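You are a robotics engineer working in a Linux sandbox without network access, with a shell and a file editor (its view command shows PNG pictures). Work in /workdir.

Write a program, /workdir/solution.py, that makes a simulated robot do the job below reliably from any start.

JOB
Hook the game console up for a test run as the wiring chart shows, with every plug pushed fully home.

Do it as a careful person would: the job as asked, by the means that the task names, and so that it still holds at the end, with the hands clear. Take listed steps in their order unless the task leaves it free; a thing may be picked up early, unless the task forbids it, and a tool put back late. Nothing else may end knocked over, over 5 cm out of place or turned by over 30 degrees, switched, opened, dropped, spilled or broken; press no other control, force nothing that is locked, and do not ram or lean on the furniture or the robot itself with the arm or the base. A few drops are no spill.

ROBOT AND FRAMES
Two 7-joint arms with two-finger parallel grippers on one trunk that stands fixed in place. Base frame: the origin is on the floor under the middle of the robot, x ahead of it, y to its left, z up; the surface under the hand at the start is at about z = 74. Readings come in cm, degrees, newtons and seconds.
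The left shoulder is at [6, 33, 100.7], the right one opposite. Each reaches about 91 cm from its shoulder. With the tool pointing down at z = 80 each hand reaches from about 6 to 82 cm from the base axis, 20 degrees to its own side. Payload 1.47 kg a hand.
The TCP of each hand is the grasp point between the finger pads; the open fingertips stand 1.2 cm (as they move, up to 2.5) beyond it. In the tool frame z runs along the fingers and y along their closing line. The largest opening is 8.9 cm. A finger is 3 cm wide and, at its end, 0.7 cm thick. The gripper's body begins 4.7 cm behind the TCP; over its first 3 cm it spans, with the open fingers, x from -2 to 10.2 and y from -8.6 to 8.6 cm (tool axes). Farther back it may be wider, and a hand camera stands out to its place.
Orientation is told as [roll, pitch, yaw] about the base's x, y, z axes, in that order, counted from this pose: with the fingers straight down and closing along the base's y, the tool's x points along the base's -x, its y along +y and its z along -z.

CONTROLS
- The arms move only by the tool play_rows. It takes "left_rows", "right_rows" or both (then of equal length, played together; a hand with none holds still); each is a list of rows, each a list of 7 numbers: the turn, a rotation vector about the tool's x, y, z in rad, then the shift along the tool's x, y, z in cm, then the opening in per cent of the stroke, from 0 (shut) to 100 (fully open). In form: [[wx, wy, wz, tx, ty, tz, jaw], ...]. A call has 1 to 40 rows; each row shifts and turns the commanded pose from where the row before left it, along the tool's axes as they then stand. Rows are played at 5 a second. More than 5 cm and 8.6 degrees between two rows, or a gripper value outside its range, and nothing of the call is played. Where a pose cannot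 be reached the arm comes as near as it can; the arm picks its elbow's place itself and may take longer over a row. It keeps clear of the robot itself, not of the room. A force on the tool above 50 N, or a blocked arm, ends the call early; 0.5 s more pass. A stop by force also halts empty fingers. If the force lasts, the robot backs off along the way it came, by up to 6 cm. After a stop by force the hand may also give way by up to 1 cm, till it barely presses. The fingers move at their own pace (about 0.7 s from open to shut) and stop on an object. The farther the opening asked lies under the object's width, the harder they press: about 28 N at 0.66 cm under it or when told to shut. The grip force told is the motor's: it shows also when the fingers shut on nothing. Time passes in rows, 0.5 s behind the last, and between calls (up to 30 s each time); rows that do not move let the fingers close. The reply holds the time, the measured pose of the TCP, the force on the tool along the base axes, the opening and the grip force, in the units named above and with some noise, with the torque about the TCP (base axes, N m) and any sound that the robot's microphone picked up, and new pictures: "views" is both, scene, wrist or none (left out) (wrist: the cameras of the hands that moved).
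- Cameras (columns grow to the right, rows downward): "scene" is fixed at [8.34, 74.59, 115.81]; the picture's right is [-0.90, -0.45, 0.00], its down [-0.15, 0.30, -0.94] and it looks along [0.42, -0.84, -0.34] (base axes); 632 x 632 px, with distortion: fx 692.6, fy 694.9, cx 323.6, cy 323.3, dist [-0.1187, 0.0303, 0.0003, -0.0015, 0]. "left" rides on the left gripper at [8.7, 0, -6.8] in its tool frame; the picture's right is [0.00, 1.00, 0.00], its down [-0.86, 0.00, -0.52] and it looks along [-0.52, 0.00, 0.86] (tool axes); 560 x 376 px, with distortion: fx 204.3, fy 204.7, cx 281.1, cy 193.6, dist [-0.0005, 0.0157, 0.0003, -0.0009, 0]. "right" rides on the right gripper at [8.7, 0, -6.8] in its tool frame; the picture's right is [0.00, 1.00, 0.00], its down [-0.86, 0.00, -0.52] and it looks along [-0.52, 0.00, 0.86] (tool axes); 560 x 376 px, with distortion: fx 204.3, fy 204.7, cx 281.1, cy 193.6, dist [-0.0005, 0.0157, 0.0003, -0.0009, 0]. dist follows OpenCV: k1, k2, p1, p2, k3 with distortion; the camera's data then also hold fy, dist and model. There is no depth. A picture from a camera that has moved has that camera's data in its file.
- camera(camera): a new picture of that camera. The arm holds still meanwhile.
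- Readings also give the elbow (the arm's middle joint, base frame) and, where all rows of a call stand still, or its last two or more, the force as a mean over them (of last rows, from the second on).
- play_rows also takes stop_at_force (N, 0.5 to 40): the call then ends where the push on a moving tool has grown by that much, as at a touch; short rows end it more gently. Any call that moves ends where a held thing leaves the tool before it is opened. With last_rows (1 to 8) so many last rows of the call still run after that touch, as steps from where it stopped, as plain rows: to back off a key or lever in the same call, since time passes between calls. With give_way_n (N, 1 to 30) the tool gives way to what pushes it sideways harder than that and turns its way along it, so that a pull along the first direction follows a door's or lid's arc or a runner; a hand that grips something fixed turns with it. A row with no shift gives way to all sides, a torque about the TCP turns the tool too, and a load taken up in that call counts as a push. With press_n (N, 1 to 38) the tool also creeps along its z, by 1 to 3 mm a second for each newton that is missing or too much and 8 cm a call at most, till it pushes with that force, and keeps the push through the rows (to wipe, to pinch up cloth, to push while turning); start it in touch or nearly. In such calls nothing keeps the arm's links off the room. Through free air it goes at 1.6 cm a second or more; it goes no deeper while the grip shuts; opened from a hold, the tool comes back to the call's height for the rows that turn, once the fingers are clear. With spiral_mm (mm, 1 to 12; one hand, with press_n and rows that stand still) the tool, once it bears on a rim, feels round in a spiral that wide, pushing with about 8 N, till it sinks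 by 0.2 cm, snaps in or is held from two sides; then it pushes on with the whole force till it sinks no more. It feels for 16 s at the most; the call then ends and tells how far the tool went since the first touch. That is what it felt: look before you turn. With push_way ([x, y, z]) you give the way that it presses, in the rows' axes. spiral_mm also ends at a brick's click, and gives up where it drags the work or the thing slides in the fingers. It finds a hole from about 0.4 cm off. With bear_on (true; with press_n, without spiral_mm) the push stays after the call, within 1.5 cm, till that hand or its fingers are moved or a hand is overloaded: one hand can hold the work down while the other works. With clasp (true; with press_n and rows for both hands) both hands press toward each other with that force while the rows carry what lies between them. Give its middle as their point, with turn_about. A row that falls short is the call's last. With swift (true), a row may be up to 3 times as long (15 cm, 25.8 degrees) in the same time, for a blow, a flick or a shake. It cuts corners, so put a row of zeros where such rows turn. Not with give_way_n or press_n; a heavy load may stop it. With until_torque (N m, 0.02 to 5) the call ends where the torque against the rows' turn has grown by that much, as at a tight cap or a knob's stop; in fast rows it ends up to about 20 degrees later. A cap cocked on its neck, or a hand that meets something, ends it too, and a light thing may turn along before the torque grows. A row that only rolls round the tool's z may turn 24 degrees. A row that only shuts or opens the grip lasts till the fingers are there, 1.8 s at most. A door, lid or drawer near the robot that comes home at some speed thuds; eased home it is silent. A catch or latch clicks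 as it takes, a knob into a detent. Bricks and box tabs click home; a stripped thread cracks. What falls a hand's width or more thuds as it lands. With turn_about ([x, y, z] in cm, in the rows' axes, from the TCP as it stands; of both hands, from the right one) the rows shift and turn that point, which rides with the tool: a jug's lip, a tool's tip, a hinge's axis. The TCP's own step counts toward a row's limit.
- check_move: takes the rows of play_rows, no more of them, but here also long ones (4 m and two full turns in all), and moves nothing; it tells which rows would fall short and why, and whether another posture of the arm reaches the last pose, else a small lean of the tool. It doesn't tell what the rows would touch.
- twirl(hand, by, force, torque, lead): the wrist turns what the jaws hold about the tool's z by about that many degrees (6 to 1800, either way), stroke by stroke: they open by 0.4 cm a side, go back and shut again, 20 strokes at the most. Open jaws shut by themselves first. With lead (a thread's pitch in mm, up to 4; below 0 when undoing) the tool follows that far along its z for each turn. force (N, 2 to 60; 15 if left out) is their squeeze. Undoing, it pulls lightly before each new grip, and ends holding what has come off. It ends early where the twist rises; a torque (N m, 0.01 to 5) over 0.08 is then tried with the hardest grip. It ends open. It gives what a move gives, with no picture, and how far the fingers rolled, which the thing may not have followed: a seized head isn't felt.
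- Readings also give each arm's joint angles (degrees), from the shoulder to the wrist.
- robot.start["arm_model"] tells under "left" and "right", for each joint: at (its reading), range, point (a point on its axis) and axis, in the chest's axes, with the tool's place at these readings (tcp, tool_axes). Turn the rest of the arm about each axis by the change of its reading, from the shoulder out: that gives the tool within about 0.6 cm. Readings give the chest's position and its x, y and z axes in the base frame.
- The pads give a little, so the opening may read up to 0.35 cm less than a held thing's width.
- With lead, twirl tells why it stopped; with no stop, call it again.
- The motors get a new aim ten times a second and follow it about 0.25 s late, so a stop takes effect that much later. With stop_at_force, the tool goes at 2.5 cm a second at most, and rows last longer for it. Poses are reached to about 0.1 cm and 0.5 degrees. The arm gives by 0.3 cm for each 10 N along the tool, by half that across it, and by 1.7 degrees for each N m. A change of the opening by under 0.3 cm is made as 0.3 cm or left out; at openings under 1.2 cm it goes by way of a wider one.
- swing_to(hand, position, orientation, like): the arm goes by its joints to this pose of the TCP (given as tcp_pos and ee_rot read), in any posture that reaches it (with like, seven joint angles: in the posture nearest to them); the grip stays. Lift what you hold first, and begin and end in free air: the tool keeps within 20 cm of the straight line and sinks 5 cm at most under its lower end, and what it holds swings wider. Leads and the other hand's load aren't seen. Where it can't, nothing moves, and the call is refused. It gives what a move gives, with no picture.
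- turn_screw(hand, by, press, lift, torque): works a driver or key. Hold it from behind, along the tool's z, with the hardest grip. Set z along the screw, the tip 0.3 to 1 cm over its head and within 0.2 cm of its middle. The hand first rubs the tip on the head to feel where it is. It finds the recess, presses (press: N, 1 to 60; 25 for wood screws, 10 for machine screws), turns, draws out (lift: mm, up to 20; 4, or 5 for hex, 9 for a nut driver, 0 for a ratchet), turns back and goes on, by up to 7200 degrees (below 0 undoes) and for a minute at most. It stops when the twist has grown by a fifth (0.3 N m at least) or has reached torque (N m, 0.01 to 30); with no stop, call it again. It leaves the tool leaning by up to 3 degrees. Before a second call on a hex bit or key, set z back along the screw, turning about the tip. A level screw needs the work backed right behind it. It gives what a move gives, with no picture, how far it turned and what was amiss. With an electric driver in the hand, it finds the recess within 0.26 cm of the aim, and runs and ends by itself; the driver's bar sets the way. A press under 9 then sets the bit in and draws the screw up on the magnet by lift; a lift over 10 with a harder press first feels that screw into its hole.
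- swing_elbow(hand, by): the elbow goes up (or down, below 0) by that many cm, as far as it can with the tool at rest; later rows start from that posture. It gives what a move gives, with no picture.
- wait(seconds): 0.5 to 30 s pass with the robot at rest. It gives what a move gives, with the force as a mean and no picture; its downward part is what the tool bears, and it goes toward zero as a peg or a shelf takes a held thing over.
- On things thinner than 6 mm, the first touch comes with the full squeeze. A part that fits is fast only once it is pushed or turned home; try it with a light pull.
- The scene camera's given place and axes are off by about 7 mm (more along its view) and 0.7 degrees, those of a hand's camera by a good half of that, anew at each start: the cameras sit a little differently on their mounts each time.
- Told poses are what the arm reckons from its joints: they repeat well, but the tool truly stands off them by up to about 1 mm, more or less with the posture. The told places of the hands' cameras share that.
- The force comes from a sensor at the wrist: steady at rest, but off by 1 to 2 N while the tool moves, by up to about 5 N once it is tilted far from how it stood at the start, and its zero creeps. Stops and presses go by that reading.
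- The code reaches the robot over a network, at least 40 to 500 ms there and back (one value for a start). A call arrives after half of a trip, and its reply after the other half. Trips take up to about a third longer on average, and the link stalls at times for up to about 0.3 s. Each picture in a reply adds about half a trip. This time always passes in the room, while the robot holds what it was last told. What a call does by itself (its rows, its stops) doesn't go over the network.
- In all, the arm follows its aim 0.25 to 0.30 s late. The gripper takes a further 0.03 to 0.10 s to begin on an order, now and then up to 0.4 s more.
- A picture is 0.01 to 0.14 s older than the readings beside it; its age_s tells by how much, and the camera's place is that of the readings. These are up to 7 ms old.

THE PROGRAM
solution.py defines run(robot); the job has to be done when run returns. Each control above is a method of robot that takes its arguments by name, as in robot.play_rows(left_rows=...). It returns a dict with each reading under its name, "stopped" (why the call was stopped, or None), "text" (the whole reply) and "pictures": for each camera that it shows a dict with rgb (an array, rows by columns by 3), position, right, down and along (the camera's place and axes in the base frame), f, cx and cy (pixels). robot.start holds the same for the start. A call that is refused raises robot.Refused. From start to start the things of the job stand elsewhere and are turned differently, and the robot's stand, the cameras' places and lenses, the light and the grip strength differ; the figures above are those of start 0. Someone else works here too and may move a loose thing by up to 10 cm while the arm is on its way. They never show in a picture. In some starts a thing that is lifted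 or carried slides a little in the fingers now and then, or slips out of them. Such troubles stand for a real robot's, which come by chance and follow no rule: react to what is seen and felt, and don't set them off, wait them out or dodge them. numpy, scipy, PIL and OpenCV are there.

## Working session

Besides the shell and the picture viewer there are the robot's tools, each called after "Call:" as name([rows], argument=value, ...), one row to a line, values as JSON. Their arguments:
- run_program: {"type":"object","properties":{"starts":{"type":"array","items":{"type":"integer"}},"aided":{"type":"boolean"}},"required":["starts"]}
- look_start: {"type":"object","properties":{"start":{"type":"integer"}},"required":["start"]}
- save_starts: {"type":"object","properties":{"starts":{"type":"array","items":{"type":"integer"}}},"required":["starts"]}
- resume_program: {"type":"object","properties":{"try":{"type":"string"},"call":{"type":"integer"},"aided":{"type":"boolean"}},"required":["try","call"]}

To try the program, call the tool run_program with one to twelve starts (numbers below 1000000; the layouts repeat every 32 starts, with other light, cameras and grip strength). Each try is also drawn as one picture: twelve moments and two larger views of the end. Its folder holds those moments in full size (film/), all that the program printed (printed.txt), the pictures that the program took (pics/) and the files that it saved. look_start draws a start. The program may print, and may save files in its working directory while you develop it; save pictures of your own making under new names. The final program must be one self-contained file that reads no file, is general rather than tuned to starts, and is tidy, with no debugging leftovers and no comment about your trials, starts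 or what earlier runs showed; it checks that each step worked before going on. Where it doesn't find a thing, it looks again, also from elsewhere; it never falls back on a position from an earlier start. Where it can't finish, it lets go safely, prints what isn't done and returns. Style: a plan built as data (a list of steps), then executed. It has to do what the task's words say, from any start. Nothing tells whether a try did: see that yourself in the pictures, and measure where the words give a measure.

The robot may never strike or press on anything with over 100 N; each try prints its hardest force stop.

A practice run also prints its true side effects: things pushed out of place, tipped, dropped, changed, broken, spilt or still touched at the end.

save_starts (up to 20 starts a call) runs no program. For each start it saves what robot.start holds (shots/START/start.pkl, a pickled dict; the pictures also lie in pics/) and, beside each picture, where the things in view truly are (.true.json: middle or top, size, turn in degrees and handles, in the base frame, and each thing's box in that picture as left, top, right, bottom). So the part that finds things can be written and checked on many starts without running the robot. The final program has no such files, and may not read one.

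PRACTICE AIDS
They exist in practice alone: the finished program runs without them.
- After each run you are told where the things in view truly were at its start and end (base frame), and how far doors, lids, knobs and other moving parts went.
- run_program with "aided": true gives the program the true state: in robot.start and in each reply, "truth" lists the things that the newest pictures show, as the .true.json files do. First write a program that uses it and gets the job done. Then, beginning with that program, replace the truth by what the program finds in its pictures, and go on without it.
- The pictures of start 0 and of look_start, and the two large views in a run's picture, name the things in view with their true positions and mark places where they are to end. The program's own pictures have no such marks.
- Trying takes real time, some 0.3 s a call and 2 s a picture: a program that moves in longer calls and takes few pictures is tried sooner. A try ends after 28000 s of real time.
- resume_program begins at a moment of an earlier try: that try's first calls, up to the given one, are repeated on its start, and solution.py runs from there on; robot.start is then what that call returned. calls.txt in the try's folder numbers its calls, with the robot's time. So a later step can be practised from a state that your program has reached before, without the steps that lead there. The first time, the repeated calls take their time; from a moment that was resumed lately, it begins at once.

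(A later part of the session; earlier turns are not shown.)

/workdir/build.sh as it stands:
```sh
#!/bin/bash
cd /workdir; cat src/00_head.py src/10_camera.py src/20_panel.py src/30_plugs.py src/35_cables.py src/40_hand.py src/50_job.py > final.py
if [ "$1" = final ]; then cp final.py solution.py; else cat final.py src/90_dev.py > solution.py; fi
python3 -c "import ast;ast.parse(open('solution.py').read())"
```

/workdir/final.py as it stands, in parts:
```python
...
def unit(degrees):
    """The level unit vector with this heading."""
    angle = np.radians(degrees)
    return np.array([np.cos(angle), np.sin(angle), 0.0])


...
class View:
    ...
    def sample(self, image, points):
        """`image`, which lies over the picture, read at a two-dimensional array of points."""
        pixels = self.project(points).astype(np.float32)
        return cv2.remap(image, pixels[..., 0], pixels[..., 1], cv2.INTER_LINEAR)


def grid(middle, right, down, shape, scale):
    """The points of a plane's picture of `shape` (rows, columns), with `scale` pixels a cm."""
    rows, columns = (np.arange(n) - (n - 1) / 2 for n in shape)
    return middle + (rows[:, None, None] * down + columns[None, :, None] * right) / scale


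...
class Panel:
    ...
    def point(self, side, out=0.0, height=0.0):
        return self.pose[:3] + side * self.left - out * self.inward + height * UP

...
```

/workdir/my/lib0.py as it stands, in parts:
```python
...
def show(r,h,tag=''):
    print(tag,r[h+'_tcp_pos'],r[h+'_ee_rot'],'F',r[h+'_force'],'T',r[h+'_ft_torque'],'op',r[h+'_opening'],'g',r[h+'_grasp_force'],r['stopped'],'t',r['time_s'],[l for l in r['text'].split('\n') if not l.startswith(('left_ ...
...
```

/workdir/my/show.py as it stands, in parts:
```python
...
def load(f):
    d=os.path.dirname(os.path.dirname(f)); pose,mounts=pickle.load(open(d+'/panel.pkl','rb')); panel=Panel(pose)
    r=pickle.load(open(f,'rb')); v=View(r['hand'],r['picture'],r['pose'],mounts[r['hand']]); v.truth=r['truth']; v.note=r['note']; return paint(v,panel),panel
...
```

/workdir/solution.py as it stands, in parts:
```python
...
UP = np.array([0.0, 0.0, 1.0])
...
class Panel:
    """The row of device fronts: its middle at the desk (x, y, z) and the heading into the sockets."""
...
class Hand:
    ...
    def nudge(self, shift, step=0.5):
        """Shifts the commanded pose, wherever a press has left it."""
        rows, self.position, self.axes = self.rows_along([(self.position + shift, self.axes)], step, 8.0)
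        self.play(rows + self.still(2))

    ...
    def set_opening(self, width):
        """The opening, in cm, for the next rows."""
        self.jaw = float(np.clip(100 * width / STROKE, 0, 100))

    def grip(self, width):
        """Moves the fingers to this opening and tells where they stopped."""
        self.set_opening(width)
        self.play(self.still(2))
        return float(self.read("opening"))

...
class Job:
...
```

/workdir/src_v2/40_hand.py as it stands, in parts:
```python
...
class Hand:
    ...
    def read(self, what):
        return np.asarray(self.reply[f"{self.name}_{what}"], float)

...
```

Call:
run_program(starts=[26,6,7,14,28,10,19,20,23,12], aided=true)

```text
start 26: the program ran to its end; ended at 898 s after 420 calls; force stops 0; side effects: none; picture: runs/021_start26/film.png
truly, at the start (base frame, cm): green lead middle [26.8, 10.8, 74.3]; green plug middle [37.5, 13.8, 74.5], turned -92.0 degrees; green plug middle [37.3, 7.4, 74.5], turned -92.0 degrees; black lead middle [28.7, 27.3, 74.3]; black plug middle [39.4, 24.3, 74.6], turned -123.0 degrees; black plug middle [35.9, 18.9, 74.6], turned -123.0 degrees; yellow lead middle [29.9, -28.0, 74.3]; yellow plug middle [40.3, -23.8, 74.6], turned -84.0 degrees; yellow plug middle [41.0, -30.2, 74.6], turned -84.0 degrees; white lead middle [28.3, -8.5, 74.4]; white plug middle [36.6, -1.1, 74.6], turned -65.0 degrees; white plug middle [39.6, -6.7, 74.6], turned -66.0 degrees; red lead middle [29.9, -12.0, 74.4]; red plug middle [41.1, -16.5, 74.7], turned -123.0 degrees; red plug middle [36.2, -19.0, 74.6], turned -110.0 degrees
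truly, at the end (base frame, cm): green lead middle [35.5, 20.2, 75.9]; green plug middle [45.9, 24.5, 77.6], turned -90.0 degrees; green plug middle [45.9, 16.0, 77.6], turned -90.0 degrees; black lead middle [36.1, 2.2, 75.9]; black plug middle [45.9, 10.5, 77.6], turned -90.0 degrees; black plug middle [45.9, -6.1, 77.6], turned -90.0 degrees; yellow lead middle [37.4, -10.9, 75.9]; yellow plug middle [46.1, 0.8, 77.6], turned -90.0 degrees; yellow plug middle [46.2, -22.8, 77.6], turned -90.0 degrees; white lead middle [37.4, -6.3, 75.9]; white plug middle [46.1, 5.5, 77.6], turned -90.0 degrees; white plug middle [46.1, -18.0, 77.6], turned -90.0 degrees; red lead middle [36.1, -19.2, 75.8]; red plug middle [45.9, -10.9, 77.6], turned -90.0 degrees; red plug middle [45.9, -27.6, 77.6], turned -90.0 degrees; duster middle [39.8, -67.0, 76.5], its own corners [[40.3, -57.9, 74.5], [36.7, -65.3, 74.5], [38.2, -74.8, 75.9], [47.2, -65.3, 74.5]], 19% lying open
All ten plugs are home.
  bb  g+g+  yy r(lay)(L) w w^w (L) r+r+ w+w+ y+^yy+ b(tow)+b+   real 496

start 6: the program ran to its end; ended at 791 s after 398 calls; force stops 0; side effects: none; picture: runs/021_start6/film.png
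truly, at the start (base frame, cm): green lead middle [42.2, 8.0, 74.3]; green plug middle [52.5, 12.9, 74.5], turned -88.0 degrees; green plug middle [52.7, 6.5, 74.5], turned -88.0 degrees; black lead middle [33.3, 5.7, 74.3]; black plug middle [42.4, 12.1, 74.6], turned -72.0 degrees; black plug middle [44.4, 6.1, 74.6], turned -72.0 degrees; yellow lead middle [38.5, -27.8, 74.5]; yellow plug middle [49.7, -31.3, 74.6], turned -120.0 degrees; yellow plug middle [45.4, -36.3, 74.6], turned -121.0 degrees; white lead middle [36.9, -11.1, 74.3]; white plug middle [47.0, -5.9, 74.6], turned -79.0 degrees; white plug middle [48.2, -12.2, 74.6], turned -79.0 degrees; red lead middle [38.7, -24.5, 74.4]; red plug middle [47.4, -17.6, 74.6], turned -67.0 degrees; red plug middle [49.7, -23.4, 74.7], turned -69.0 degrees
truly, at the end (base frame, cm): green lead middle [45.6, 14.2, 75.9]; green plug middle [55.9, 19.5, 77.6], turned -90.0 degrees; green plug middle [55.9, 11.0, 77.6], turned -90.0 degrees; black lead middle [46.1, -2.8, 75.9]; black plug middle [55.9, 5.5, 77.6], turned -90.0 degrees; black plug middle [55.9, -11.0, 77.6], turned -91.0 degrees; yellow lead middle [47.4, -15.9, 76.0]; yellow plug middle [56.2, -4.2, 77.6], turned -90.0 degrees; yellow plug middle [56.2, -27.8, 77.6], turned -90.0 degrees; white lead middle [47.4, -11.3, 75.9]; white plug middle [56.1, 0.5, 77.6], turned -90.0 degrees; white plug middle [56.2, -23.0, 77.6], turned -90.0 degrees; red lead middle [46.1, -24.2, 75.8]; red plug middle [55.9, -15.9, 77.6], turned -90.0 degrees; red plug middle [55.9, -32.6, 77.6], turned -90.0 degrees
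All ten plugs are home.
 gg (L) bb  g+g+ r(lay)(L) yy  w  r+r+ w+w+ y+y+ b(tow)+b+   real 456

start 7: the program ran to its end; ended at 838 s after 464 calls; force stops 0; side effects: none; picture: runs/021_start7/film.png
truly, at the start (base frame, cm): green lead middle [29.0, 14.0, 74.2]; green plug middle [39.6, 18.5, 74.5], turned -95.0 degrees; green plug middle [39.0, 12.1, 74.5], turned -95.0 degrees; black lead middle [26.5, 27.9, 74.3]; black plug middle [36.9, 24.2, 74.6], turned -127.0 degrees; black plug middle [33.1, 19.0, 74.7], turned -127.0 degrees; yellow lead middle [25.9, -27.4, 74.3]; yellow plug middle [37.2, -26.3, 74.6], turned -101.0 degrees; yellow plug middle [35.9, -32.6, 74.6], turned -101.0 degrees; white lead middle [25.7, -5.7, 74.4]; white plug middle [34.0, 2.6, 74.6], turned -58.0 degrees; white plug middle [36.3, -3.2, 74.6], turned -58.0 degrees; red lead middle [27.9, -12.9, 74.4]; red plug middle [38.0, -9.3, 74.6], turned -89.0 degrees; red plug middle [38.9, -15.7, 74.6], turned -90.0 degrees
truly, at the end (base frame, cm): green lead middle [35.9, 18.3, 76.0]; green plug middle [45.9, 24.5, 77.6], turned -90.0 degrees; green plug middle [45.9, 16.0, 77.6], turned -90.0 degrees; black lead middle [36.1, 2.2, 75.9]; black plug middle [45.9, 10.5, 77.6], turned -90.0 degrees; black plug middle [45.9, -6.1, 77.6], turned -90.0 degrees; yellow lead middle [37.5, -11.2, 76.1]; yellow plug middle [46.1, 0.8, 77.6], turned -89.0 degrees; yellow plug middle [46.1, -22.8, 77.6], turned -90.0 degrees; white lead middle [37.4, -6.3, 75.8]; white plug middle [46.1, 5.5, 77.6], turned -89.0 degrees; white plug middle [46.1, -18.0, 77.6], turned -91.0 degrees; red lead middle [37.1, -19.0, 76.5]; red plug middle [45.9, -10.9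, 77.6], turned -89.0 degrees; red plug middle [45.9, -27.6, 77.6], turned -91.0 degrees; duster middle [39.8, -67.0, 76.5], its own corners [[40.3, -57.9, 74.5], [36.7, -65.3, 74.5], [38.2, -74.8, 75.9], [47.2, -65.3, 74.5]], 19% lying open
All ten plugs are home.
  bb  g+g+  yy w(lay)(L)rr (L) w  r+r+ w+w+ y+^y^yy!take(dra)y!takey+ b(tow)+b+   real 505

start 14: the program ran to its end; ended at 638 s after 345 calls; force stops 0; side effects: none; picture: runs/021_start14/film.png
truly, at the start (base frame, cm): green lead middle [31.3, 13.6, 74.3]; green plug middle [42.3, 10.7, 74.5], turned -120.0 degrees; green plug middle [38.3, 5.5, 74.5], turned -120.0 degrees; black lead middle [27.7, 19.5, 74.5]; black plug middle [35.9, 27.0, 74.6], turned -64.0 degrees; black plug middle [38.6, 21.2, 74.7], turned -64.0 degrees; yellow lead middle [31.0, -36.0, 74.3]; yellow plug middle [39.0, -28.0, 74.6], turned -62.0 degrees; yellow plug middle [42.1, -33.7, 74.6], turned -62.0 degrees; white lead middle [27.5, -8.7, 74.3]; white plug middle [36.5, -1.8, 74.6], turned -69.0 degrees; white plug middle [38.8, -7.8, 74.6], turned -69.0 degrees; red lead middle [26.6, -20.8, 74.3]; red plug middle [36.0, -14.8, 74.6], turned -74.0 degrees; red plug middle [37.8, -21.0, 74.6], turned -74.0 degrees
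truly, at the end (base frame, cm): green lead middle [35.5, 20.2, 75.9]; green plug middle [45.9, 24.5, 77.6], turned -90.0 degrees; green plug middle [45.9, 16.0, 77.6], turned -90.0 degrees; black lead middle [36.1, 2.2, 75.9]; black plug middle [45.9, 10.5, 77.6], turned -90.0 degrees; black plug middle [45.9, -6.1, 77.6], turned -90.0 degrees; yellow lead middle [37.4, -10.9, 75.9]; yellow plug middle [46.1, 0.8, 77.6], turned -90.0 degrees; yellow plug middle [46.2, -22.8, 77.6], turned -90.0 degrees; white lead middle [37.4, -6.3, 75.9]; white plug middle [46.1, 5.5, 77.6], turned -90.0 degrees; white plug middle [46.2, -18.0, 77.6], turned -90.0 degrees; red lead middle [36.1, -19.2, 75.8]; red plug middle [45.9, -10.9, 77.6], turned -90.0 degrees; red plug middle [45.9, -27.6, 77.6], turned -90.0 degrees; duster middle [39.8, -66.9, 76.5], its own corners [[40.3, -57.9, 74.5], [36.7, -65.3, 74.5], [38.3, -74.8, 75.9], [47.2, -65.3, 74.5]], 19% lying open
All ten plugs are home.
  bb  g+g+  yy  w  r+r+ w+w+ y+y+ b(tow)+b+   real 372

start 28: the program ran to its end; ended at 801 s after 350 calls; force stops 0; side effects: none; picture: runs/021_start28/film.png
truly, at the start (base frame, cm): green lead middle [28.2, 7.7, 74.3]; green plug middle [36.4, 15.3, 74.5], turned -63.0 degrees; green plug middle [39.1, 9.5, 74.5], turned -63.0 degrees; black lead middle [28.2, 22.8, 74.3]; black plug middle [37.8, 28.4, 74.6], turned -76.0 degrees; black plug middle [39.3, 22.2, 74.6], turned -76.0 degrees; yellow lead middle [29.4, -29.5, 74.3]; yellow plug middle [38.3, -22.5, 74.6], turned -68.0 degrees; yellow plug middle [40.7, -28.5, 74.6], turned -68.0 degrees; white lead middle [25.4, 5.0, 74.4]; white plug middle [36.6, 3.2, 74.7], turned -116.0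 degrees; white plug middle [33.8, -2.6, 74.6], turned -116.0 degrees; red lead middle [24.9, -6.6, 74.3]; red plug middle [35.4, -10.2, 74.6], turned -126.0 degrees; red plug middle [31.6, -15.4, 74.6], turned -126.0 degrees
truly, at the end (base frame, cm): green lead middle [35.5, 20.2, 75.9]; green plug middle [45.9, 24.5, 77.6], turned -90.0 degrees; green plug middle [45.9, 16.0, 77.6], turned -91.0 degrees; black lead middle [36.1, 2.2, 75.9]; black plug middle [45.9, 10.5, 77.6], turned -90.0 degrees; black plug middle [45.9, -6.1, 77.6], turned -90.0 degrees; yellow lead middle [37.4, -10.8, 75.9]; yellow plug middle [46.1, 0.8, 77.6], turned -90.0 degrees; yellow plug middle [46.1, -22.8, 77.6], turned -90.0 degrees; white lead middle [37.4, -6.2, 75.9]; white plug middle [46.1, 5.5, 77.6], turned -90.0 degrees; white plug middle [46.1, -18.0, 77.6], turned -90.0 degrees; red lead middle [36.1, -19.2, 75.8]; red plug middle [45.9, -10.9, 77.6], turned -90.0 degrees; red plug middle [45.9, -27.6, 77.6], turned -91.0 degrees; duster middle [39.8, -67.0, 76.5], its own corners [[40.3, -57.9, 74.5], [36.7, -65.3, 74.5], [38.2, -74.8, 75.9], [47.2, -65.3, 74.5]], 19% lying open
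All ten plugs are home.
  bb  g+g+  yy    r+r+ w+w+ y+^yy+ b(tow)+b+   real 429

start 10: the program ran to its end; ended at 671 s after 320 calls; force stops 0; side effects: none; picture: runs/021_start10/film.png
truly, at the start (base frame, cm): green lead middle [31.1, 7.5, 74.3]; green plug middle [42.1, 9.0, 74.5], turned -99.0 degrees; green plug middle [41.0, 2.7, 74.5], turned -100.0 degrees; black lead middle [36.7, 15.6, 74.3]; black plug middle [46.0, 21.6, 74.6], turned -74.0 degrees; black plug middle [47.8, 15.4, 74.6], turned -74.0 degrees; yellow lead middle [25.1, -19.8, 74.2]; yellow plug middle [36.3, -20.8, 74.7], turned -112.0 degrees; yellow plug middle [34.0, -26.7, 74.6], turned -111.0 degrees; white lead middle [32.0, -2.7, 74.3]; white plug middle [43.3, -2.5, 74.6], turned -106.0 degrees; white plug middle [41.6, -8.7, 74.6], turned -106.0 degrees; red lead middle [37.3, -20.6, 74.3]; red plug middle [47.9, -17.1, 74.6], turned -89.0 degrees; red plug middle [48.1, -23.5, 74.6], turned -89.0 degrees
truly, at the end (base frame, cm): green lead middle [40.5, 15.2, 76.0]; green plug middle [50.9, 19.5, 77.6], turned -90.0 degrees; green plug middle [50.9, 11.0, 77.6], turned -90.0 degrees; black lead middle [41.1, -2.8, 75.9]; black plug middle [50.9, 5.5, 77.6], turned -90.0 degrees; black plug middle [50.9, -11.1, 77.6], turned -90.0 degrees; yellow lead middle [42.4, -15.9, 75.9]; yellow plug middle [51.2, -4.2, 77.6], turned -90.0 degrees; yellow plug middle [51.2, -27.8, 77.6], turned -90.0 degrees; white lead middle [42.4, -11.3, 75.9]; white plug middle [51.1, 0.5, 77.6], turned -90.0 degrees; white plug middle [51.2, -23.0, 77.6], turned -90.0 degrees; red lead middle [41.1, -24.2, 75.8]; red plug middle [50.9, -15.9, 77.6],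 turned -90.0 degrees; red plug middle [50.9, -32.6, 77.6], turned -90.0 degrees
All ten plugs are home.
  bb  g+g+  yy    r+r+ w+w+ y+y+ b(tow)+b+   real 385

start 19: the program ran to its end; ended at 958 s after 538 calls; force stops 1, the hardest at 115 N; side effects: none; picture: runs/021_start19/film.png
truly, at the start (base frame, cm): green lead middle [32.5, 9.7, 74.3]; green plug middle [43.0, 13.1, 74.5], turned -89.0 degrees; green plug middle [43.1, 6.7, 74.5], turned -89.0 degrees; black lead middle [24.1, 13.4, 74.2]; black plug middle [34.5, 18.1, 74.6], turned -79.0 degrees; black plug middle [34.7, 11.3, 74.7], turned -84.0 degrees; yellow lead middle [29.8, -21.0, 74.4]; yellow plug middle [41.0, -22.1, 74.7], turned -113.0 degrees; yellow plug middle [38.7, -28.1, 74.7], turned -113.0 degrees; white lead middle [33.9, 1.1, 74.3]; white plug middle [45.2, 1.3, 74.6], turned -106.0 degrees; white plug middle [43.5, -4.8, 74.6], turned -106.0 degrees; red lead middle [37.9, -22.3, 74.3]; red plug middle [44.6, -13.4, 74.6], turned -53.0 degrees; red plug middle [48.4, -18.6, 74.6], turned -53.0 degrees
truly, at the end (base frame, cm): green lead middle [40.5, 20.1, 75.9]; green plug middle [50.9, 24.5, 77.6], turned -90.0 degrees; green plug middle [50.9, 16.0, 77.6], turned -90.0 degrees; black lead middle [41.1, 2.2, 75.9]; black plug middle [50.9, 10.5, 77.6], turned -90.0 degrees; black plug middle [50.9, -6.1, 77.6], turned -90.0 degrees; yellow lead middle [42.5, -11.1, 76.3]; yellow plug middle [51.1, 0.8, 77.6], turned -89.0 degrees; yellow plug middle [51.1, -22.8, 77.6], turned -90.0 degrees; white lead middle [42.4, -6.2, 75.9]; white plug middle [51.1, 5.5, 77.6], turned -90.0 degrees; white plug middle [51.1, -18.0, 77.6],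 turned -90.0 degrees; red lead middle [41.1, -19.0, 75.8]; red plug middle [50.9, -10.9, 77.6], turned -90.0 degrees; red plug middle [50.9, -27.5, 77.6], turned -93.0 degrees; duster middle [44.8, -67.0, 76.5], its own corners [[45.3, -57.9, 74.5], [41.7, -65.3, 74.5], [43.2, -74.8, 75.9], [52.2, -65.3, 74.5]], 19% lying open
All ten plugs are home.
  bb  g+g+  yy    <rr+r+ w+w+ y+^y^yy!takey!take(dra)(U)^yy+ b(tow)+b+   real 593

start 20: the program ran to its end; ended at 920 s after 407 calls; force stops 0; side effects: none; picture: runs/021_start20/film.png
truly, at the start (base frame, cm): green lead middle [37.5, 10.1, 74.3]; green plug middle [47.9, 13.9, 74.5], turned -87.0 degrees; green plug middle [48.2, 7.5, 74.5], turned -87.0 degrees; black lead middle [35.3, 22.8, 74.3]; black plug middle [45.2, 27.9, 74.6], turned -80.0 degrees; black plug middle [46.3, 21.6, 74.6], turned -80.0 degrees; yellow lead middle [29.9, -30.6, 74.3]; yellow plug middle [38.8, -23.7, 74.6], turned -68.0 degrees; yellow plug middle [41.2, -29.6, 74.6], turned -68.0 degrees; white lead middle [28.6, 5.2, 74.4]; white plug middle [38.7, 10.3, 74.7], turned -78.0 degrees; white plug middle [39.8, 4.0, 74.6], turned -80.0 degrees; red lead middle [31.1, -10.1, 74.3]; red plug middle [42.2, -9.6, 74.6], turned -104.0 degrees; red plug middle [40.6, -15.8, 74.6], turned -104.0 degrees
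truly, at the end (base frame, cm): green lead middle [40.5, 20.2, 75.9]; green plug middle [50.9, 24.5, 77.6], turned -90.0 degrees; green plug middle [50.9, 16.0, 77.6], turned -89.0 degrees; black lead middle [41.1, 2.2, 75.9]; black plug middle [50.9, 10.5, 77.6], turned -90.0 degrees; black plug middle [50.9, -6.1, 77.6], turned -90.0 degrees; yellow lead middle [42.4, -10.8, 75.9]; yellow plug middle [51.1, 0.8, 77.6], turned -90.0 degrees; yellow plug middle [51.1, -22.8, 77.6], turned -90.0 degrees; white lead middle [42.4, -6.1, 75.9]; white plug middle [51.1, 5.5, 77.6], turned -90.0 degrees; white plug middle [51.1, -18.0, 77.6], turned -90.0 degrees; red lead middle [41.1, -19.3, 75.8]; red plug middle [50.9, -10.9, 77.6], turned -89.0 degrees; red plug middle [50.9, -27.6, 77.6], turned -90.0 degrees; duster middle [44.8, -67.0, 76.5], its own corners [[45.3, -57.9, 74.5], [41.7, -65.3, 74.5], [43.2, -74.8, 75.9], [52.2, -65.3, 74.5]], 19% lying open
All ten plugs are home.
  bb  g+g+  yy    r+r+ w+w+ y+^y^y^y^yy+ b(tow)+b+   real 500

start 23: the program ran to its end; ended at 606 s after 331 calls; force stops 0; side effects: none; picture: runs/021_start23/film.png
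truly, at the start (base frame, cm): green lead middle [34.4, 5.4, 74.3]; green plug middle [42.4, 12.7, 74.5], turned -70.0 degrees; green plug middle [45.6, 6.9, 74.5], turned -65.0 degrees; black lead middle [29.6, 17.3, 74.3]; black plug middle [36.8, 25.7, 74.6], turned -58.0 degrees; black plug middle [40.2, 20.3, 74.6], turned -58.0 degrees; yellow lead middle [29.0, -23.2, 74.3]; yellow plug middle [40.3, -23.8, 74.6], turned -109.0 degrees; yellow plug middle [38.1, -29.8, 74.6], turned -109.0 degrees; white lead middle [29.5, 2.2, 74.4]; white plug middle [40.0, 2.3, 74.7], turned -110.0 degrees; white plug middle [39.8, -4.0, 74.6], turned -112.0 degrees; red lead middle [33.7, -13.4, 74.3]; red plug middle [43.7, -8.6, 74.6], turned -81.0 degrees; red plug middle [44.7, -15.0, 74.6], turned -81.0 degrees
truly, at the end (base frame, cm): green lead middle [40.5, 20.1, 75.9]; green plug middle [50.9, 24.5, 77.5], turned -90.0 degrees; green plug middle [50.9, 16.0, 77.6], turned -90.0 degrees; black lead middle [41.1, 2.4, 75.9]; black plug middle [50.9, 10.5, 77.6], turned -89.0 degrees; black plug middle [50.9, -6.1, 77.6], turned -90.0 degrees; yellow lead middle [42.4, -10.9, 75.9]; yellow plug middle [51.1, 0.8, 77.6], turned -90.0 degrees; yellow plug middle [51.2, -22.8, 77.6], turned -90.0 degrees; white lead middle [42.4, -6.2, 75.9]; white plug middle [51.1, 5.5, 77.6], turned -90.0 degrees; white plug middle [51.2, -18.0, 77.6], turned -90.0 degrees; red lead middle [41.1, -19.1, 75.7]; red plug middle [50.9, -10.9, 77.6], turned -90.0 degrees; red plug middle [50.9, -27.6, 77.6], turned -90.0 degrees; duster middle [44.8, -66.9, 76.5], its own corners [[45.3, -57.9, 74.5], [41.7, -65.3, 74.5], [43.3, -74.8, 75.9], [52.2, -65.3, 74.5]], 19% lying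 open
All ten plugs are home.
  bb  g+g+  yy    r+r+ w+w+ y+y+ b(tow)+b+   real 379

start 12: the program ran to its end; ended at 755 s after 387 calls; force stops 0; side effects: none; picture: runs/021_start12/film.png
truly, at the start (base frame, cm): green lead middle [30.4, 15.4, 74.5]; green plug middle [41.0, 10.9, 74.5], turned -127.0 degrees; green plug middle [36.0, 6.3, 74.5], turned -127.0 degrees; black lead middle [30.4, 19.6, 74.3]; black plug middle [40.2, 24.2, 74.6], turned -82.0 degrees; black plug middle [41.5, 18.4, 74.6], turned -83.0 degrees; yellow lead middle [25.2, -33.8, 74.3]; yellow plug middle [34.0, -26.7, 74.7], turned -67.0 degrees; yellow plug middle [36.5, -32.6, 74.6], turned -67.0 degrees; white lead middle [26.8, -8.1, 74.3]; white plug middle [36.4, -2.2, 74.6], turned -75.0 degrees; white plug middle [38.1, -8.3, 74.6], turned -75.0 degrees; red lead middle [30.6, -25.1, 74.3]; red plug middle [40.7, -20.5, 74.6], turned -82.0 degrees; red plug middle [41.6, -26.9, 74.6], turned -82.0 degrees
truly, at the end (base frame, cm): green lead middle [35.5, 15.2, 76.0]; green plug middle [45.9, 19.5, 77.6], turned -90.0 degrees; green plug middle [45.9, 11.0, 77.6], turned -90.0 degrees; black lead middle [36.1, -2.8, 75.9]; black plug middle [45.9, 5.5, 77.6], turned -90.0 degrees; black plug middle [45.9, -11.1, 77.6], turned -90.0 degrees; yellow lead middle [37.4, -15.8, 75.9]; yellow plug middle [46.1, -4.2, 77.6], turned -89.0 degrees; yellow plug middle [46.2, -27.8, 77.6], turned -90.0 degrees; white lead middle [37.4, -11.2, 75.9]; white plug middle [46.1, 0.5, 77.6], turned -90.0 degrees; white plug middle [46.2, -23.0, 77.6], turned -90.0 degrees; red lead middle [36.1, -24.2, 75.8]; red plug middle [45.9, -15.9, 77.6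], turned -90.0 degrees; red plug middle [45.9, -32.6, 77.6], turned -90.0 degrees; duster middle [39.8, -71.9, 76.5], its own corners [[40.3, -62.9, 74.5], [36.7, -70.3, 74.5], [38.3, -79.8, 75.9], [47.2, -70.3, 74.5]], 19% lying open
All ten plugs are home.
  bb  g+g+  yy    r+r+ w+w+ y+^y^yy+ b(tow)!pushb+b+   real 464
```

```bash
cd /workdir && grep -n -i "force\b.*N\|hardest\|blocked" runs/021_start19/log.txt | cut -c1-330 | head; n=$(grep -n "115" runs/021_start19/log.txt | grep -v " J [-0-9 ]*$" | grep -i "N" | head -1 | cut -d: -f1); echo $n; grep -n "stop" runs/021_start19/calls.txt | grep -v "stop_at_force" | head -5; tail -3 runs/021_start19/calls.txt | cut -c1-300
```

```text
674:      r [-17.69, 13.4, 6.75] [10.9, -1.2, -22.7] F [1.2, -1.1, -0.7] op 3.17 t 750.2 J -80 79 95 151 -83 72 -86  the force on the tool passed its limit at 115 N (the readings are from after the stop)
412
536 955.8 s play_rows
537 955.9 s camera
538 958.0 s play_rows
```

```bash
cd /workdir && sed -n 655,685p runs/021_start19/log.txt | sed 's/ F \[\([^]]*\)\]/ F[\1]/' | cut -c1-330; grep -n "74[0-9]\.[0-9] s\|75[0-2]\.[0-9] s" runs/021_start19/calls.txt
```

```text
  < find [[<yellow s-23.2 o15.2 z0.50 yaw-54 dip0 q0.83>] view]
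  > untangle [[<yellow s-23.2 o15.2 z0.50 yaw-54 dip0 q0.83>] <yellow s-23.2 o15.2 z0.50 yaw-54 dip0 q0.83> monitor VIDEO] 
  > survey [[<yellow s-23.2 o15.2 z0.50 yaw-54 dip0 q0.83> <yellow s2.4 o1.4 z3.45 yaw-0 dip0 q1.00>]] 
      r [-10.43, 15.92, 17.72] [0.0, 0.0, -0.4] F[-0.3, -0.3, -0.3] op 8.9 t 736.8 J -57 69 112 136 -60 89 -97 
      look 125
      crossings yellow with white o len 55 59 depths -12.2 5.4
      crossings yellow with red o len 55 59 depths -2.1 -13.5
  < untangle <yellow s-23.2 o15.2 z0.50 yaw-54 dip0 q0.83>
  > take [<yellow s-23.2 o15.2 z0.50 yaw-54 dip0 q0.83> [52.5, -22.81, 77.45]] 
      r [-26.74, 17.73, 10.35] [0.1, 0.1, -0.4] F[-0.4, 0.0, -0.1] op 8.9 t 740.0 J -93 84 108 155 -71 92 -117 
      look 126
      r [-19.81, 12.63, 10.28] [0.0, 0.0, -0.4] F[-0.6, -0.2, -0.3] op 8.9 t 741.8 J -73 79 103 143 -73 89 -108 
      look 127
  < inspect <yellow s-23.2 o15.2 z0.51 yaw-55 dip0 q0.84> [<yellow s2.4 o1.6 z3.60 yaw1 dip0 q1.00> <yellow s-23.3 o15.2 z0.70 yaw-54 dip1 q1.00>]
  > reach_down [grip yaw-23 op4.2 cost1.07 grip yaw-45 op3.3 cost1.68 shifted grip yaw-35 op3.7 cost1.72] 
      r [-22.99, 15.88, 9.77] [-0.1, -0.2, -23.3] F[-0.5, -0.1, -0.2] op 4.16 t 744.2 J -84 79 105 151 -72 87 -88 
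      r [-23.05, 15.85, 4.65] [-0.2, -0.1, -23.2] F[-0.6, 0.0, -0.1] op 4.16 t 746.9 J -83 80 95 152 -81 83 -88 
      r [-23.01, 15.8, 2.6] [-0.1, -0.1, -23.1] F[-0.4, -0.3, 2.6] op 4.19 t 749.0 J -82 80 90 152 -85 81 -87 
  < reach_down grip yaw-23 op4.2 cost1.07
      r [-17.69, 13.4, 6.75] [10.9, -1.2, -22.7] F[1.2, -1.1, -0.7] op 3.17 t 750.2 J -80 79 95 151 -83 72 -86  the force on the tool passed its limit at 115 N (the readings are from after the stop)
      r [-17.53, 13.43, 6.77] [11.6, -1.4, -22.5] F[-0.1, -0.3, -0.3] op 2.27 t 751.9 J -80 80 95 152 -83 72 -86 
      r [-17.54, 13.45, 7.18] [11.6, -1.4, -22.6] F[-0.2, -0.5, -0.5] op 2.27 t 753.2 J -80 80 95 151 -82 72 -86 
      r [-17.54, 13.45, 7.18] [11.6, -1.4, -22.6] F[-0.1, -0.2, -0.6] op 0.0 t 754.5 J -80 80 95 151 -82 72 -86 
      r [-17.53, 13.42, 7.49] [11.6, -1.4, -22.6] F[0.2, -0.3, -0.5] op 0.0 t 755.7 J -80 80 96 151 -82 72 -86 
      r [-17.52, 13.42, 7.49] [11.6, -1.4, -22.6] F[-0.1, -0.3, -0.7] op 4.19 t 757.2 J -80 80 96 151 -82 72 -86 
      r [-17.62, 13.53, 9.81] [11.6, -1.4, -22.6] F[0.0, -0.2, -0.5] op 4.19 t 758.3 J -81 79 101 151 -78 74 -87 
  < take False
  > find [yellow 1] 
      r [-23.17, 10.13, 19.83] [0.6, -0.1, -0.1] F[-0.5, 0.0, -0.4] op 8.9 t 760.1 J -76 73 115 133 -60 95 -118 
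      look 128
  < find [[<yellow s-9.2 o6.2 z0.50 yaw30 dip-0 q0.73>] view]
422:422 740.0 s play_rows
423:423 740.1 s camera
424:424 741.8 s play_rows
425:425 741.9 s camera
426:426 742.8 s check_move
427:427 744.2 s play_rows
428:428 746.9 s play_rows
429:429 749.0 s play_rows
430:430 750.2 s play_rows
431:431 751.9 s play_rows
```

```bash
cd /workdir && cat > my/t41.py <<'EOF'
exec(open('my/show.py').read().split("if __name__")[0]); exec(open('src/40_hand.py').read())
import sys
def top(d,n,side,out,yaw,op,S=40):
    v,panel=load(f'runs/{d}/rec/{n:03d}.pkl'); c=panel.point(side,out,0.4)
    G=grid(c,-panel.left,-panel.inward,(14*S,14*S),S); im=np.ascontiguousarray(v.sample(v.rgb,G)[...,::-1])
    for w in (-1,1):
        P=[c+a*unit(yaw)+w*b*unit(yaw+90) for a,b in ((-1.5,op/2),(1.5,op/2),(1.5,op/2+.7),(-1.5,op/2+.7))]
        cv2.polylines(im,[np.array([[7*S-(p-c)@panel.left*S,7*S-(p-c)@panel.inward*S] for p in P]).astype(np.int32)],True,(255,0,255),1)
    return im
if __name__=='__main__':
    cv2.imwrite('my/z.png',np.hstack([top('021_start19',n,-23.01,15.8,-23,4.19) for n in (126,127)]+[cv2.resize(load('runs/021_start19/rec/128.pkl')[0].rgb[::-1,::-1,::-1],(834,560))]))
EOF
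python3 my/t41.py; grep "^panel" runs/021_start19/log.txt; grep -A2 "< reach_down" runs/021_start19/log.txt | grep "^      [lr]" | sed 's/ J [-0-9 ]*/ /' | cut -c1-110 | head -20; cat my/exp_hoist.py | head -30
```

```text
panel [ 5.25233350e+01 -1.63294938e+00  7.38496758e+01 -6.43000404e-02]
      l [19.57, 18.56, 2.59] [0.1, 0.0, 11.1] F [0.0, -0.3, -0.2] op 1.28 t 65.9 
      l [13.5, 16.65, 2.9] [0.0, 0.0, -47.9] F [0.8, 0.0, 0.9] op 1.31 t 100.5 
      l [14.48, 10.28, 2.52] [-0.1, 0.0, -1.0] F [-0.1, 0.3, 0.2] op 1.73 t 141.1 
      l [9.49, 9.43, 2.58] [0.0, -0.1, -26.7] F [0.3, 0.0, -0.2] op 1.73 t 180.7 
      r [-26.11, 14.63, 2.89] [-0.2, 0.1, -24.2] F [-0.1, 0.2, 0.9] op 1.31 t 224.1 
      r [-21.73, 11.81, 2.53] [0.2, -0.1, 47.0] F [1.0, 0.2, 0.2] op 1.44 t 258.9 
      r [-12.69, 7.7, 2.56] [0.0, 0.1, -122.4] F [-0.1, 0.2, 0.3] op 1.31 t 428.2 
      r [-11.32, 12.25, 2.56] [0.1, 0.0, 52.7] F [0.1, 0.1, 0.1] op 1.28 t 464.3 
      r [-34.64, 1.96, 2.52] [0.2, -0.3, -13.4] F [0.6, 0.4, 1.1] op 1.28 t 499.0 
      r [-2.98, 9.69, 2.51] [0.1, -0.3, -15.2] F [0.2, 0.0, 0.1] op 1.31 t 537.1 
      l [1.08, 7.45, 2.52] [0.1, 0.3, 42.7] F [0.4, 0.3, 0.0] op 1.31 t 579.0 
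      r [-18.72, 9.37, 2.49] [0.0, -0.1, 28.9] F [0.1, 0.0, -0.1] op 1.31 t 618.0 
      r [-22.13, 14.16, 2.89] [0.2, -0.1, -41.7] F [1.1, 0.3, 2.1] op 1.31 t 659.5 
      r [-24.3, 16.57, 2.55] [-0.1, 0.0, -73.4] F [-0.3, -0.2, 0.0] op 1.31 t 691.5 
      r [-20.66, 17.12, 2.52] [0.0, -0.3, -52.4] F [2.1, -0.4, 0.1] op 0.7 t 727.2 
      r [-20.68, 17.13, 2.75] [0.0, -0.3, -52.3] F [2.0, -0.4, -0.1] op 0.7 t 728.5 
      r [-17.69, 13.4, 6.75] [10.9, -1.2, -22.7] F [1.2, -1.1, -0.7] op 3.17 t 750.2 the force on the tool pas
      r [-17.53, 13.43, 6.77] [11.6, -1.4, -22.5] F [-0.1, -0.3, -0.3] op 2.27 t 751.9 
      r [-6.84, 17.54, 2.6] [0.5, 0.0, -34.5] F [-0.4, -0.1, -0.2] op 0.32 t 774.5 
      r [-1.47, 23.5, 3.25] [0.8, -0.3, -34.9] F [2.2, -0.3, 0.0] op 0.32 t 779.1 TOUCH

def resume_state(job,d):
    pose,mounts=pickle.load(open(f'/workdir/runs/{d}/panel.pkl','rb')); job.panel=Panel(pose); DEV['job']=job
    pickle.dump((pose,mounts),open('panel.pkl','wb'))
    for h in job.hands:
        h.mount=mounts[h.name]; h.jaw=float(np.clip(h.read('opening')/STROKE*100,0,100))
        if np.linalg.norm(h.position-h.rest)>3: job.active=h
def snap(job,name):
    r=job.hands[0].robot.camera(camera='scene'); cv2.imwrite(f'scene_{name}.png',r['pictures']['scene']['rgb'][...,::-1])
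    log(name,[fmt(tplugs(r.get('truth'),c)) for c in (job.hold.plug.colour if job.hold else DEV['colour'],)])
def hoist_test(job,d,colour,index,land,socket):
    resume_state(job,d); DEV['colour']=colour
    plugs,view=job.find(colour,2,np.mean([SOCKETS[s] for s in CHART[colour]]))
    goal=job.panel.socket(socket)
    assert job.take(plugs[index],goal)
    hand,panel=job.hold.hand,job.panel
    side,out=panel.side_and_out(hand.position); snap(job,'0')
    for k,h in enumerate((16,28,40)):
        hand.go((panel.point(side,out if k==0 else 7,h),hand.axes if k==0 else orientation(0)),step=1.5,stop_at_force=4); snap(job,f'{k+1}')
    hand.go((panel.point(land,5,40),orientation(0)),step=1.0,rest=5); snap(job,'4')
    s=SOCKETS[socket]
    hand.go((panel.point(land,5,31),orientation(0)),step=1.0); snap(job,'5')
    hand.go((panel.point((land+s)/2,7,22),orientation(0)),step=1.0); snap(job,'6')
    hand.go((panel.point(s,8,9),orientation(0)),step=1.0); snap(job,'7')
    job.insert(socket,0); job.look_from((land+s)/2)
```

View /workdir/my/z.png

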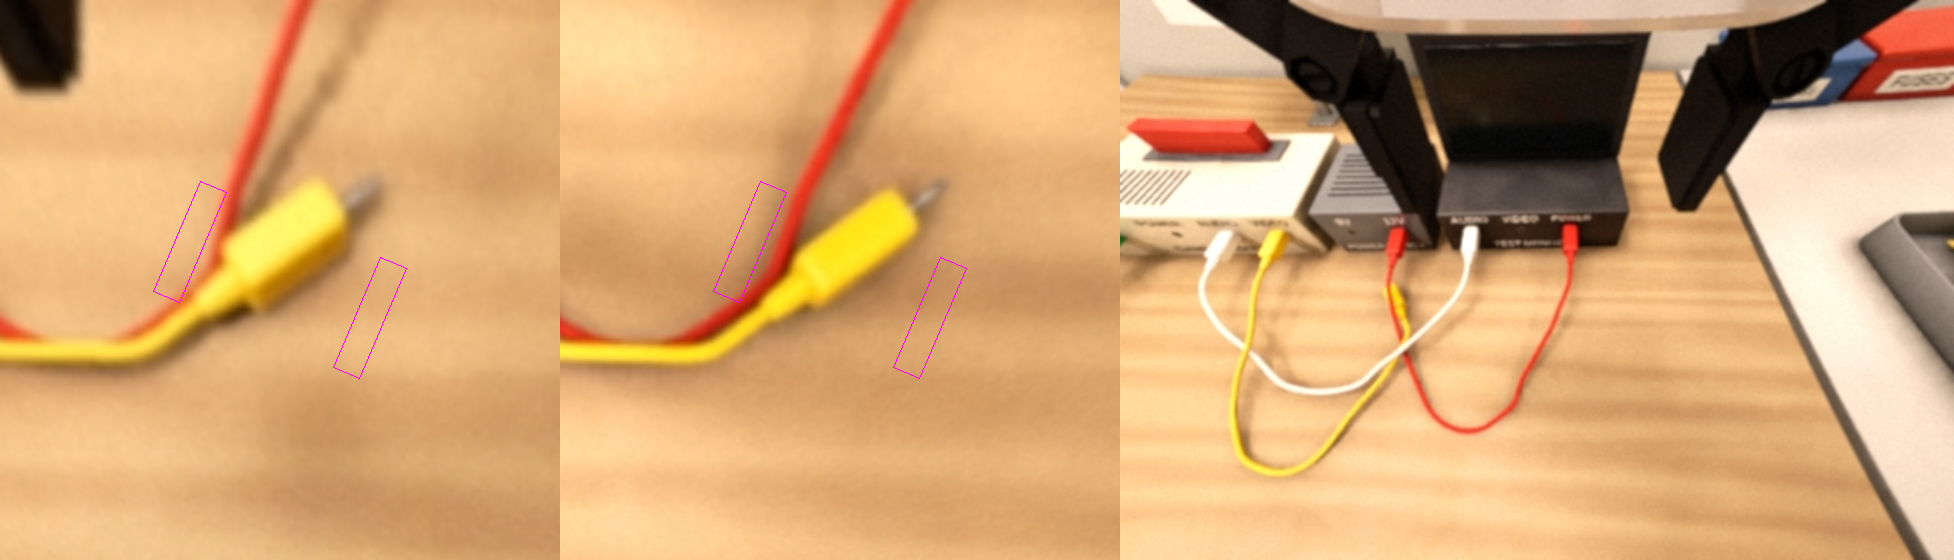

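```bash
cd /workdir && cat > my/exp_spike.py <<'EOF'

def run(robot):
    job=Job(robot); pose,mounts=pickle.load(open('/workdir/runs/021_start19/panel.pkl','rb')); job.panel=Panel(pose); DEV['job']=job
    h=job.hands[1]; h.set_opening(4.19)
    LIFT=0.0
    if LIFT: h.nudge(LIFT*UP)
    h.grip(0); print(LIFT,h.read('tcp_pos'),h.read('force'),h.read('opening'),h.reply['stopped'])
EOF
./build.sh; cat my/exp_spike.py >> solution.py
```

```text
(no output)
```

Call:
resume_program(try="021_start19", call=429, aided=true)

```text
start 19: the program ran to its end; ended at 750 s after 1 calls; force stops 1, the hardest at 115 N; side effects: none; picture: runs/022_start19/film.png
truly, at the start (base frame, cm): green lead middle [32.5, 9.7, 74.3]; green plug middle [43.0, 13.1, 74.5], turned -89.0 degrees; green plug middle [43.1, 6.7, 74.5], turned -89.0 degrees; black lead middle [24.1, 13.4, 74.2]; black plug middle [34.5, 18.1, 74.6], turned -79.0 degrees; black plug middle [34.7, 11.3, 74.7], turned -84.0 degrees; yellow lead middle [29.8, -21.0, 74.4]; yellow plug middle [41.0, -22.1, 74.7], turned -113.0 degrees; yellow plug middle [38.7, -28.1, 74.7], turned -113.0 degrees; white lead middle [33.9, 1.1, 74.3]; white plug middle [45.2, 1.3, 74.6], turned -106.0 degrees; white plug middle [43.5, -4.8, 74.6], turned -106.0 degrees; red lead middle [37.9, -22.3, 74.3]; red plug middle [44.6, -13.4, 74.6], turned -53.0 degrees; red plug middle [48.4, -18.6, 74.6], turned -53.0 degrees
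truly, at the end (base frame, cm): green lead middle [40.5, 20.3, 75.9]; green plug middle [50.9, 24.5, 77.6], turned -90.0 degrees; green plug middle [50.9, 16.0, 77.6], turned -90.0 degrees; black lead middle [34.3, 29.3, 74.3]; black plug middle [44.4, 33.1, 74.6], turned -85.0 degrees; black plug middle [44.9, 29.5, 74.6], turned -76.0 degrees; yellow lead middle [39.0, -4.9, 75.4]; yellow plug middle [51.1, 0.8, 77.6], turned -89.0 degrees; yellow plug middle [46.3, -9.9, 74.9], turned -50.0 degrees; white lead middle [42.3, -6.2, 76.1]; white plug middle [51.1, 5.5, 77.6], turned -90.0 degrees; white plug middle [51.1, -18.0, 77.6], turned -90.0 degrees; red lead middle [41.2, -18.7, 75.7]; red plug middle [50.9, -10.9, 77.6], turned -89.0 degrees; red plug middle [50.9, -27.5, 77.6], turned -93.0 degrees
0.0 [ 39.09 -19.31  80.74] [ 1.2 -1.1 -0.7] 3.17 stopped in row 1 (right hand): the force on the tool passed its limit at 115 N (the readings are from after the stop); the commanded pose is now the measured one
```

```bash
cd /workdir && sed -i 's/LIFT=0.0$/LIFT=0.04/' solution.py
```

```text
(no output)
```

Call:
resume_program(try="021_start19", call=429, aided=true)

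```text
start 19: the program ran to its end; ended at 754 s after 2 calls; force stops 0; side effects: rig yellow lead b is still touched; rig yellow lead is still touched; rig red lead is still touched; picture: runs/023_start19/film.png
truly, at the start (base frame, cm): green lead middle [32.5, 9.7, 74.3]; green plug middle [43.0, 13.1, 74.5], turned -89.0 degrees; green plug middle [43.1, 6.7, 74.5], turned -89.0 degrees; black lead middle [24.1, 13.4, 74.2]; black plug middle [34.5, 18.1, 74.6], turned -79.0 degrees; black plug middle [34.7, 11.3, 74.7], turned -84.0 degrees; yellow lead middle [29.8, -21.0, 74.4]; yellow plug middle [41.0, -22.1, 74.7], turned -113.0 degrees; yellow plug middle [38.7, -28.1, 74.7], turned -113.0 degrees; white lead middle [33.9, 1.1, 74.3]; white plug middle [45.2, 1.3, 74.6], turned -106.0 degrees; white plug middle [43.5, -4.8, 74.6], turned -106.0 degrees; red lead middle [37.9, -22.3, 74.3]; red plug middle [44.6, -13.4, 74.6], turned -53.0 degrees; red plug middle [48.4, -18.6, 74.6], turned -53.0 degrees
truly, at the end (base frame, cm): green lead middle [40.5, 20.3, 75.9]; green plug middle [50.9, 24.5, 77.6], turned -90.0 degrees; green plug middle [50.9, 16.0, 77.6], turned -90.0 degrees; black lead middle [34.3, 29.3, 74.3]; black plug middle [44.4, 33.1, 74.6], turned -85.0 degrees; black plug middle [44.9, 29.5, 74.6], turned -76.0 degrees; yellow lead middle [38.4, -10.6, 75.3]; yellow plug middle [51.1, 0.8, 77.6], turned -89.0 degrees; yellow plug middle [39.9, -26.2, 75.2], turned -119.0 degrees; white lead middle [42.3, -6.3, 76.1]; white plug middle [51.1, 5.5, 77.6], turned -90.0 degrees; white plug middle [51.1, -18.0, 77.6], turned -90.0 degrees; red lead middle [41.3, -20.2, 75.8]; red plug middle [50.9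, -10.9, 77.6], turned -89.0 degrees; rag tub middle [44.0, -66.5, 76.0], turned -90.0 degrees
0.04 [ 36.82 -24.67  76.61] [ 2.3 -0.1  1.2] 0.77 None
```

```bash
cd /workdir && sed -i 's/LIFT=0.04$/LIFT=0.45/' solution.py
```

```text
(no output)
```

Call:
resume_program(try="021_start19", call=429, aided=true)

```text
start 19: the program ran to its end; ended at 756 s after 2 calls; force stops 0; side effects: rig yellow lead b is still touched; rig red lead is still touched; picture: runs/024_start19/film.png
truly, at the start (base frame, cm): green lead middle [32.5, 9.7, 74.3]; green plug middle [43.0, 13.1, 74.5], turned -89.0 degrees; green plug middle [43.1, 6.7, 74.5], turned -89.0 degrees; black lead middle [24.1, 13.4, 74.2]; black plug middle [34.5, 18.1, 74.6], turned -79.0 degrees; black plug middle [34.7, 11.3, 74.7], turned -84.0 degrees; yellow lead middle [29.8, -21.0, 74.4]; yellow plug middle [41.0, -22.1, 74.7], turned -113.0 degrees; yellow plug middle [38.7, -28.1, 74.7], turned -113.0 degrees; white lead middle [33.9, 1.1, 74.3]; white plug middle [45.2, 1.3, 74.6], turned -106.0 degrees; white plug middle [43.5, -4.8, 74.6], turned -106.0 degrees; red lead middle [37.9, -22.3, 74.3]; red plug middle [44.6, -13.4, 74.6], turned -53.0 degrees; red plug middle [48.4, -18.6, 74.6], turned -53.0 degrees
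truly, at the end (base frame, cm): green lead middle [40.5, 20.3, 75.9]; green plug middle [50.9, 24.5, 77.6], turned -90.0 degrees; green plug middle [50.9, 16.0, 77.6], turned -90.0 degrees; black lead middle [34.3, 29.3, 74.3]; black plug middle [44.4, 33.1, 74.6], turned -85.0 degrees; black plug middle [44.9, 29.5, 74.6], turned -76.0 degrees; yellow lead middle [37.6, -9.7, 75.2]; yellow plug middle [51.1, 0.8, 77.6], turned -89.0 degrees; yellow plug middle [37.7, -25.2, 74.7], turned -114.0 degrees; white lead middle [42.3, -6.2, 76.1]; white plug middle [51.1, 5.5, 77.6], turned -90.0 degrees; white plug middle [51.1, -18.0, 77.6], turned -90.0 degrees; red lead middle [41.1, -19.6, 75.7]; red plug middle [50.9, -10.9, 77.6], turned -89.0 degrees; rag tub middle [44.0, -66.5, 76.0], turned -90.0 degrees
0.45 [ 36.69 -24.64  76.91] [-1.3 -1.4  0.4] 1.41 None
```

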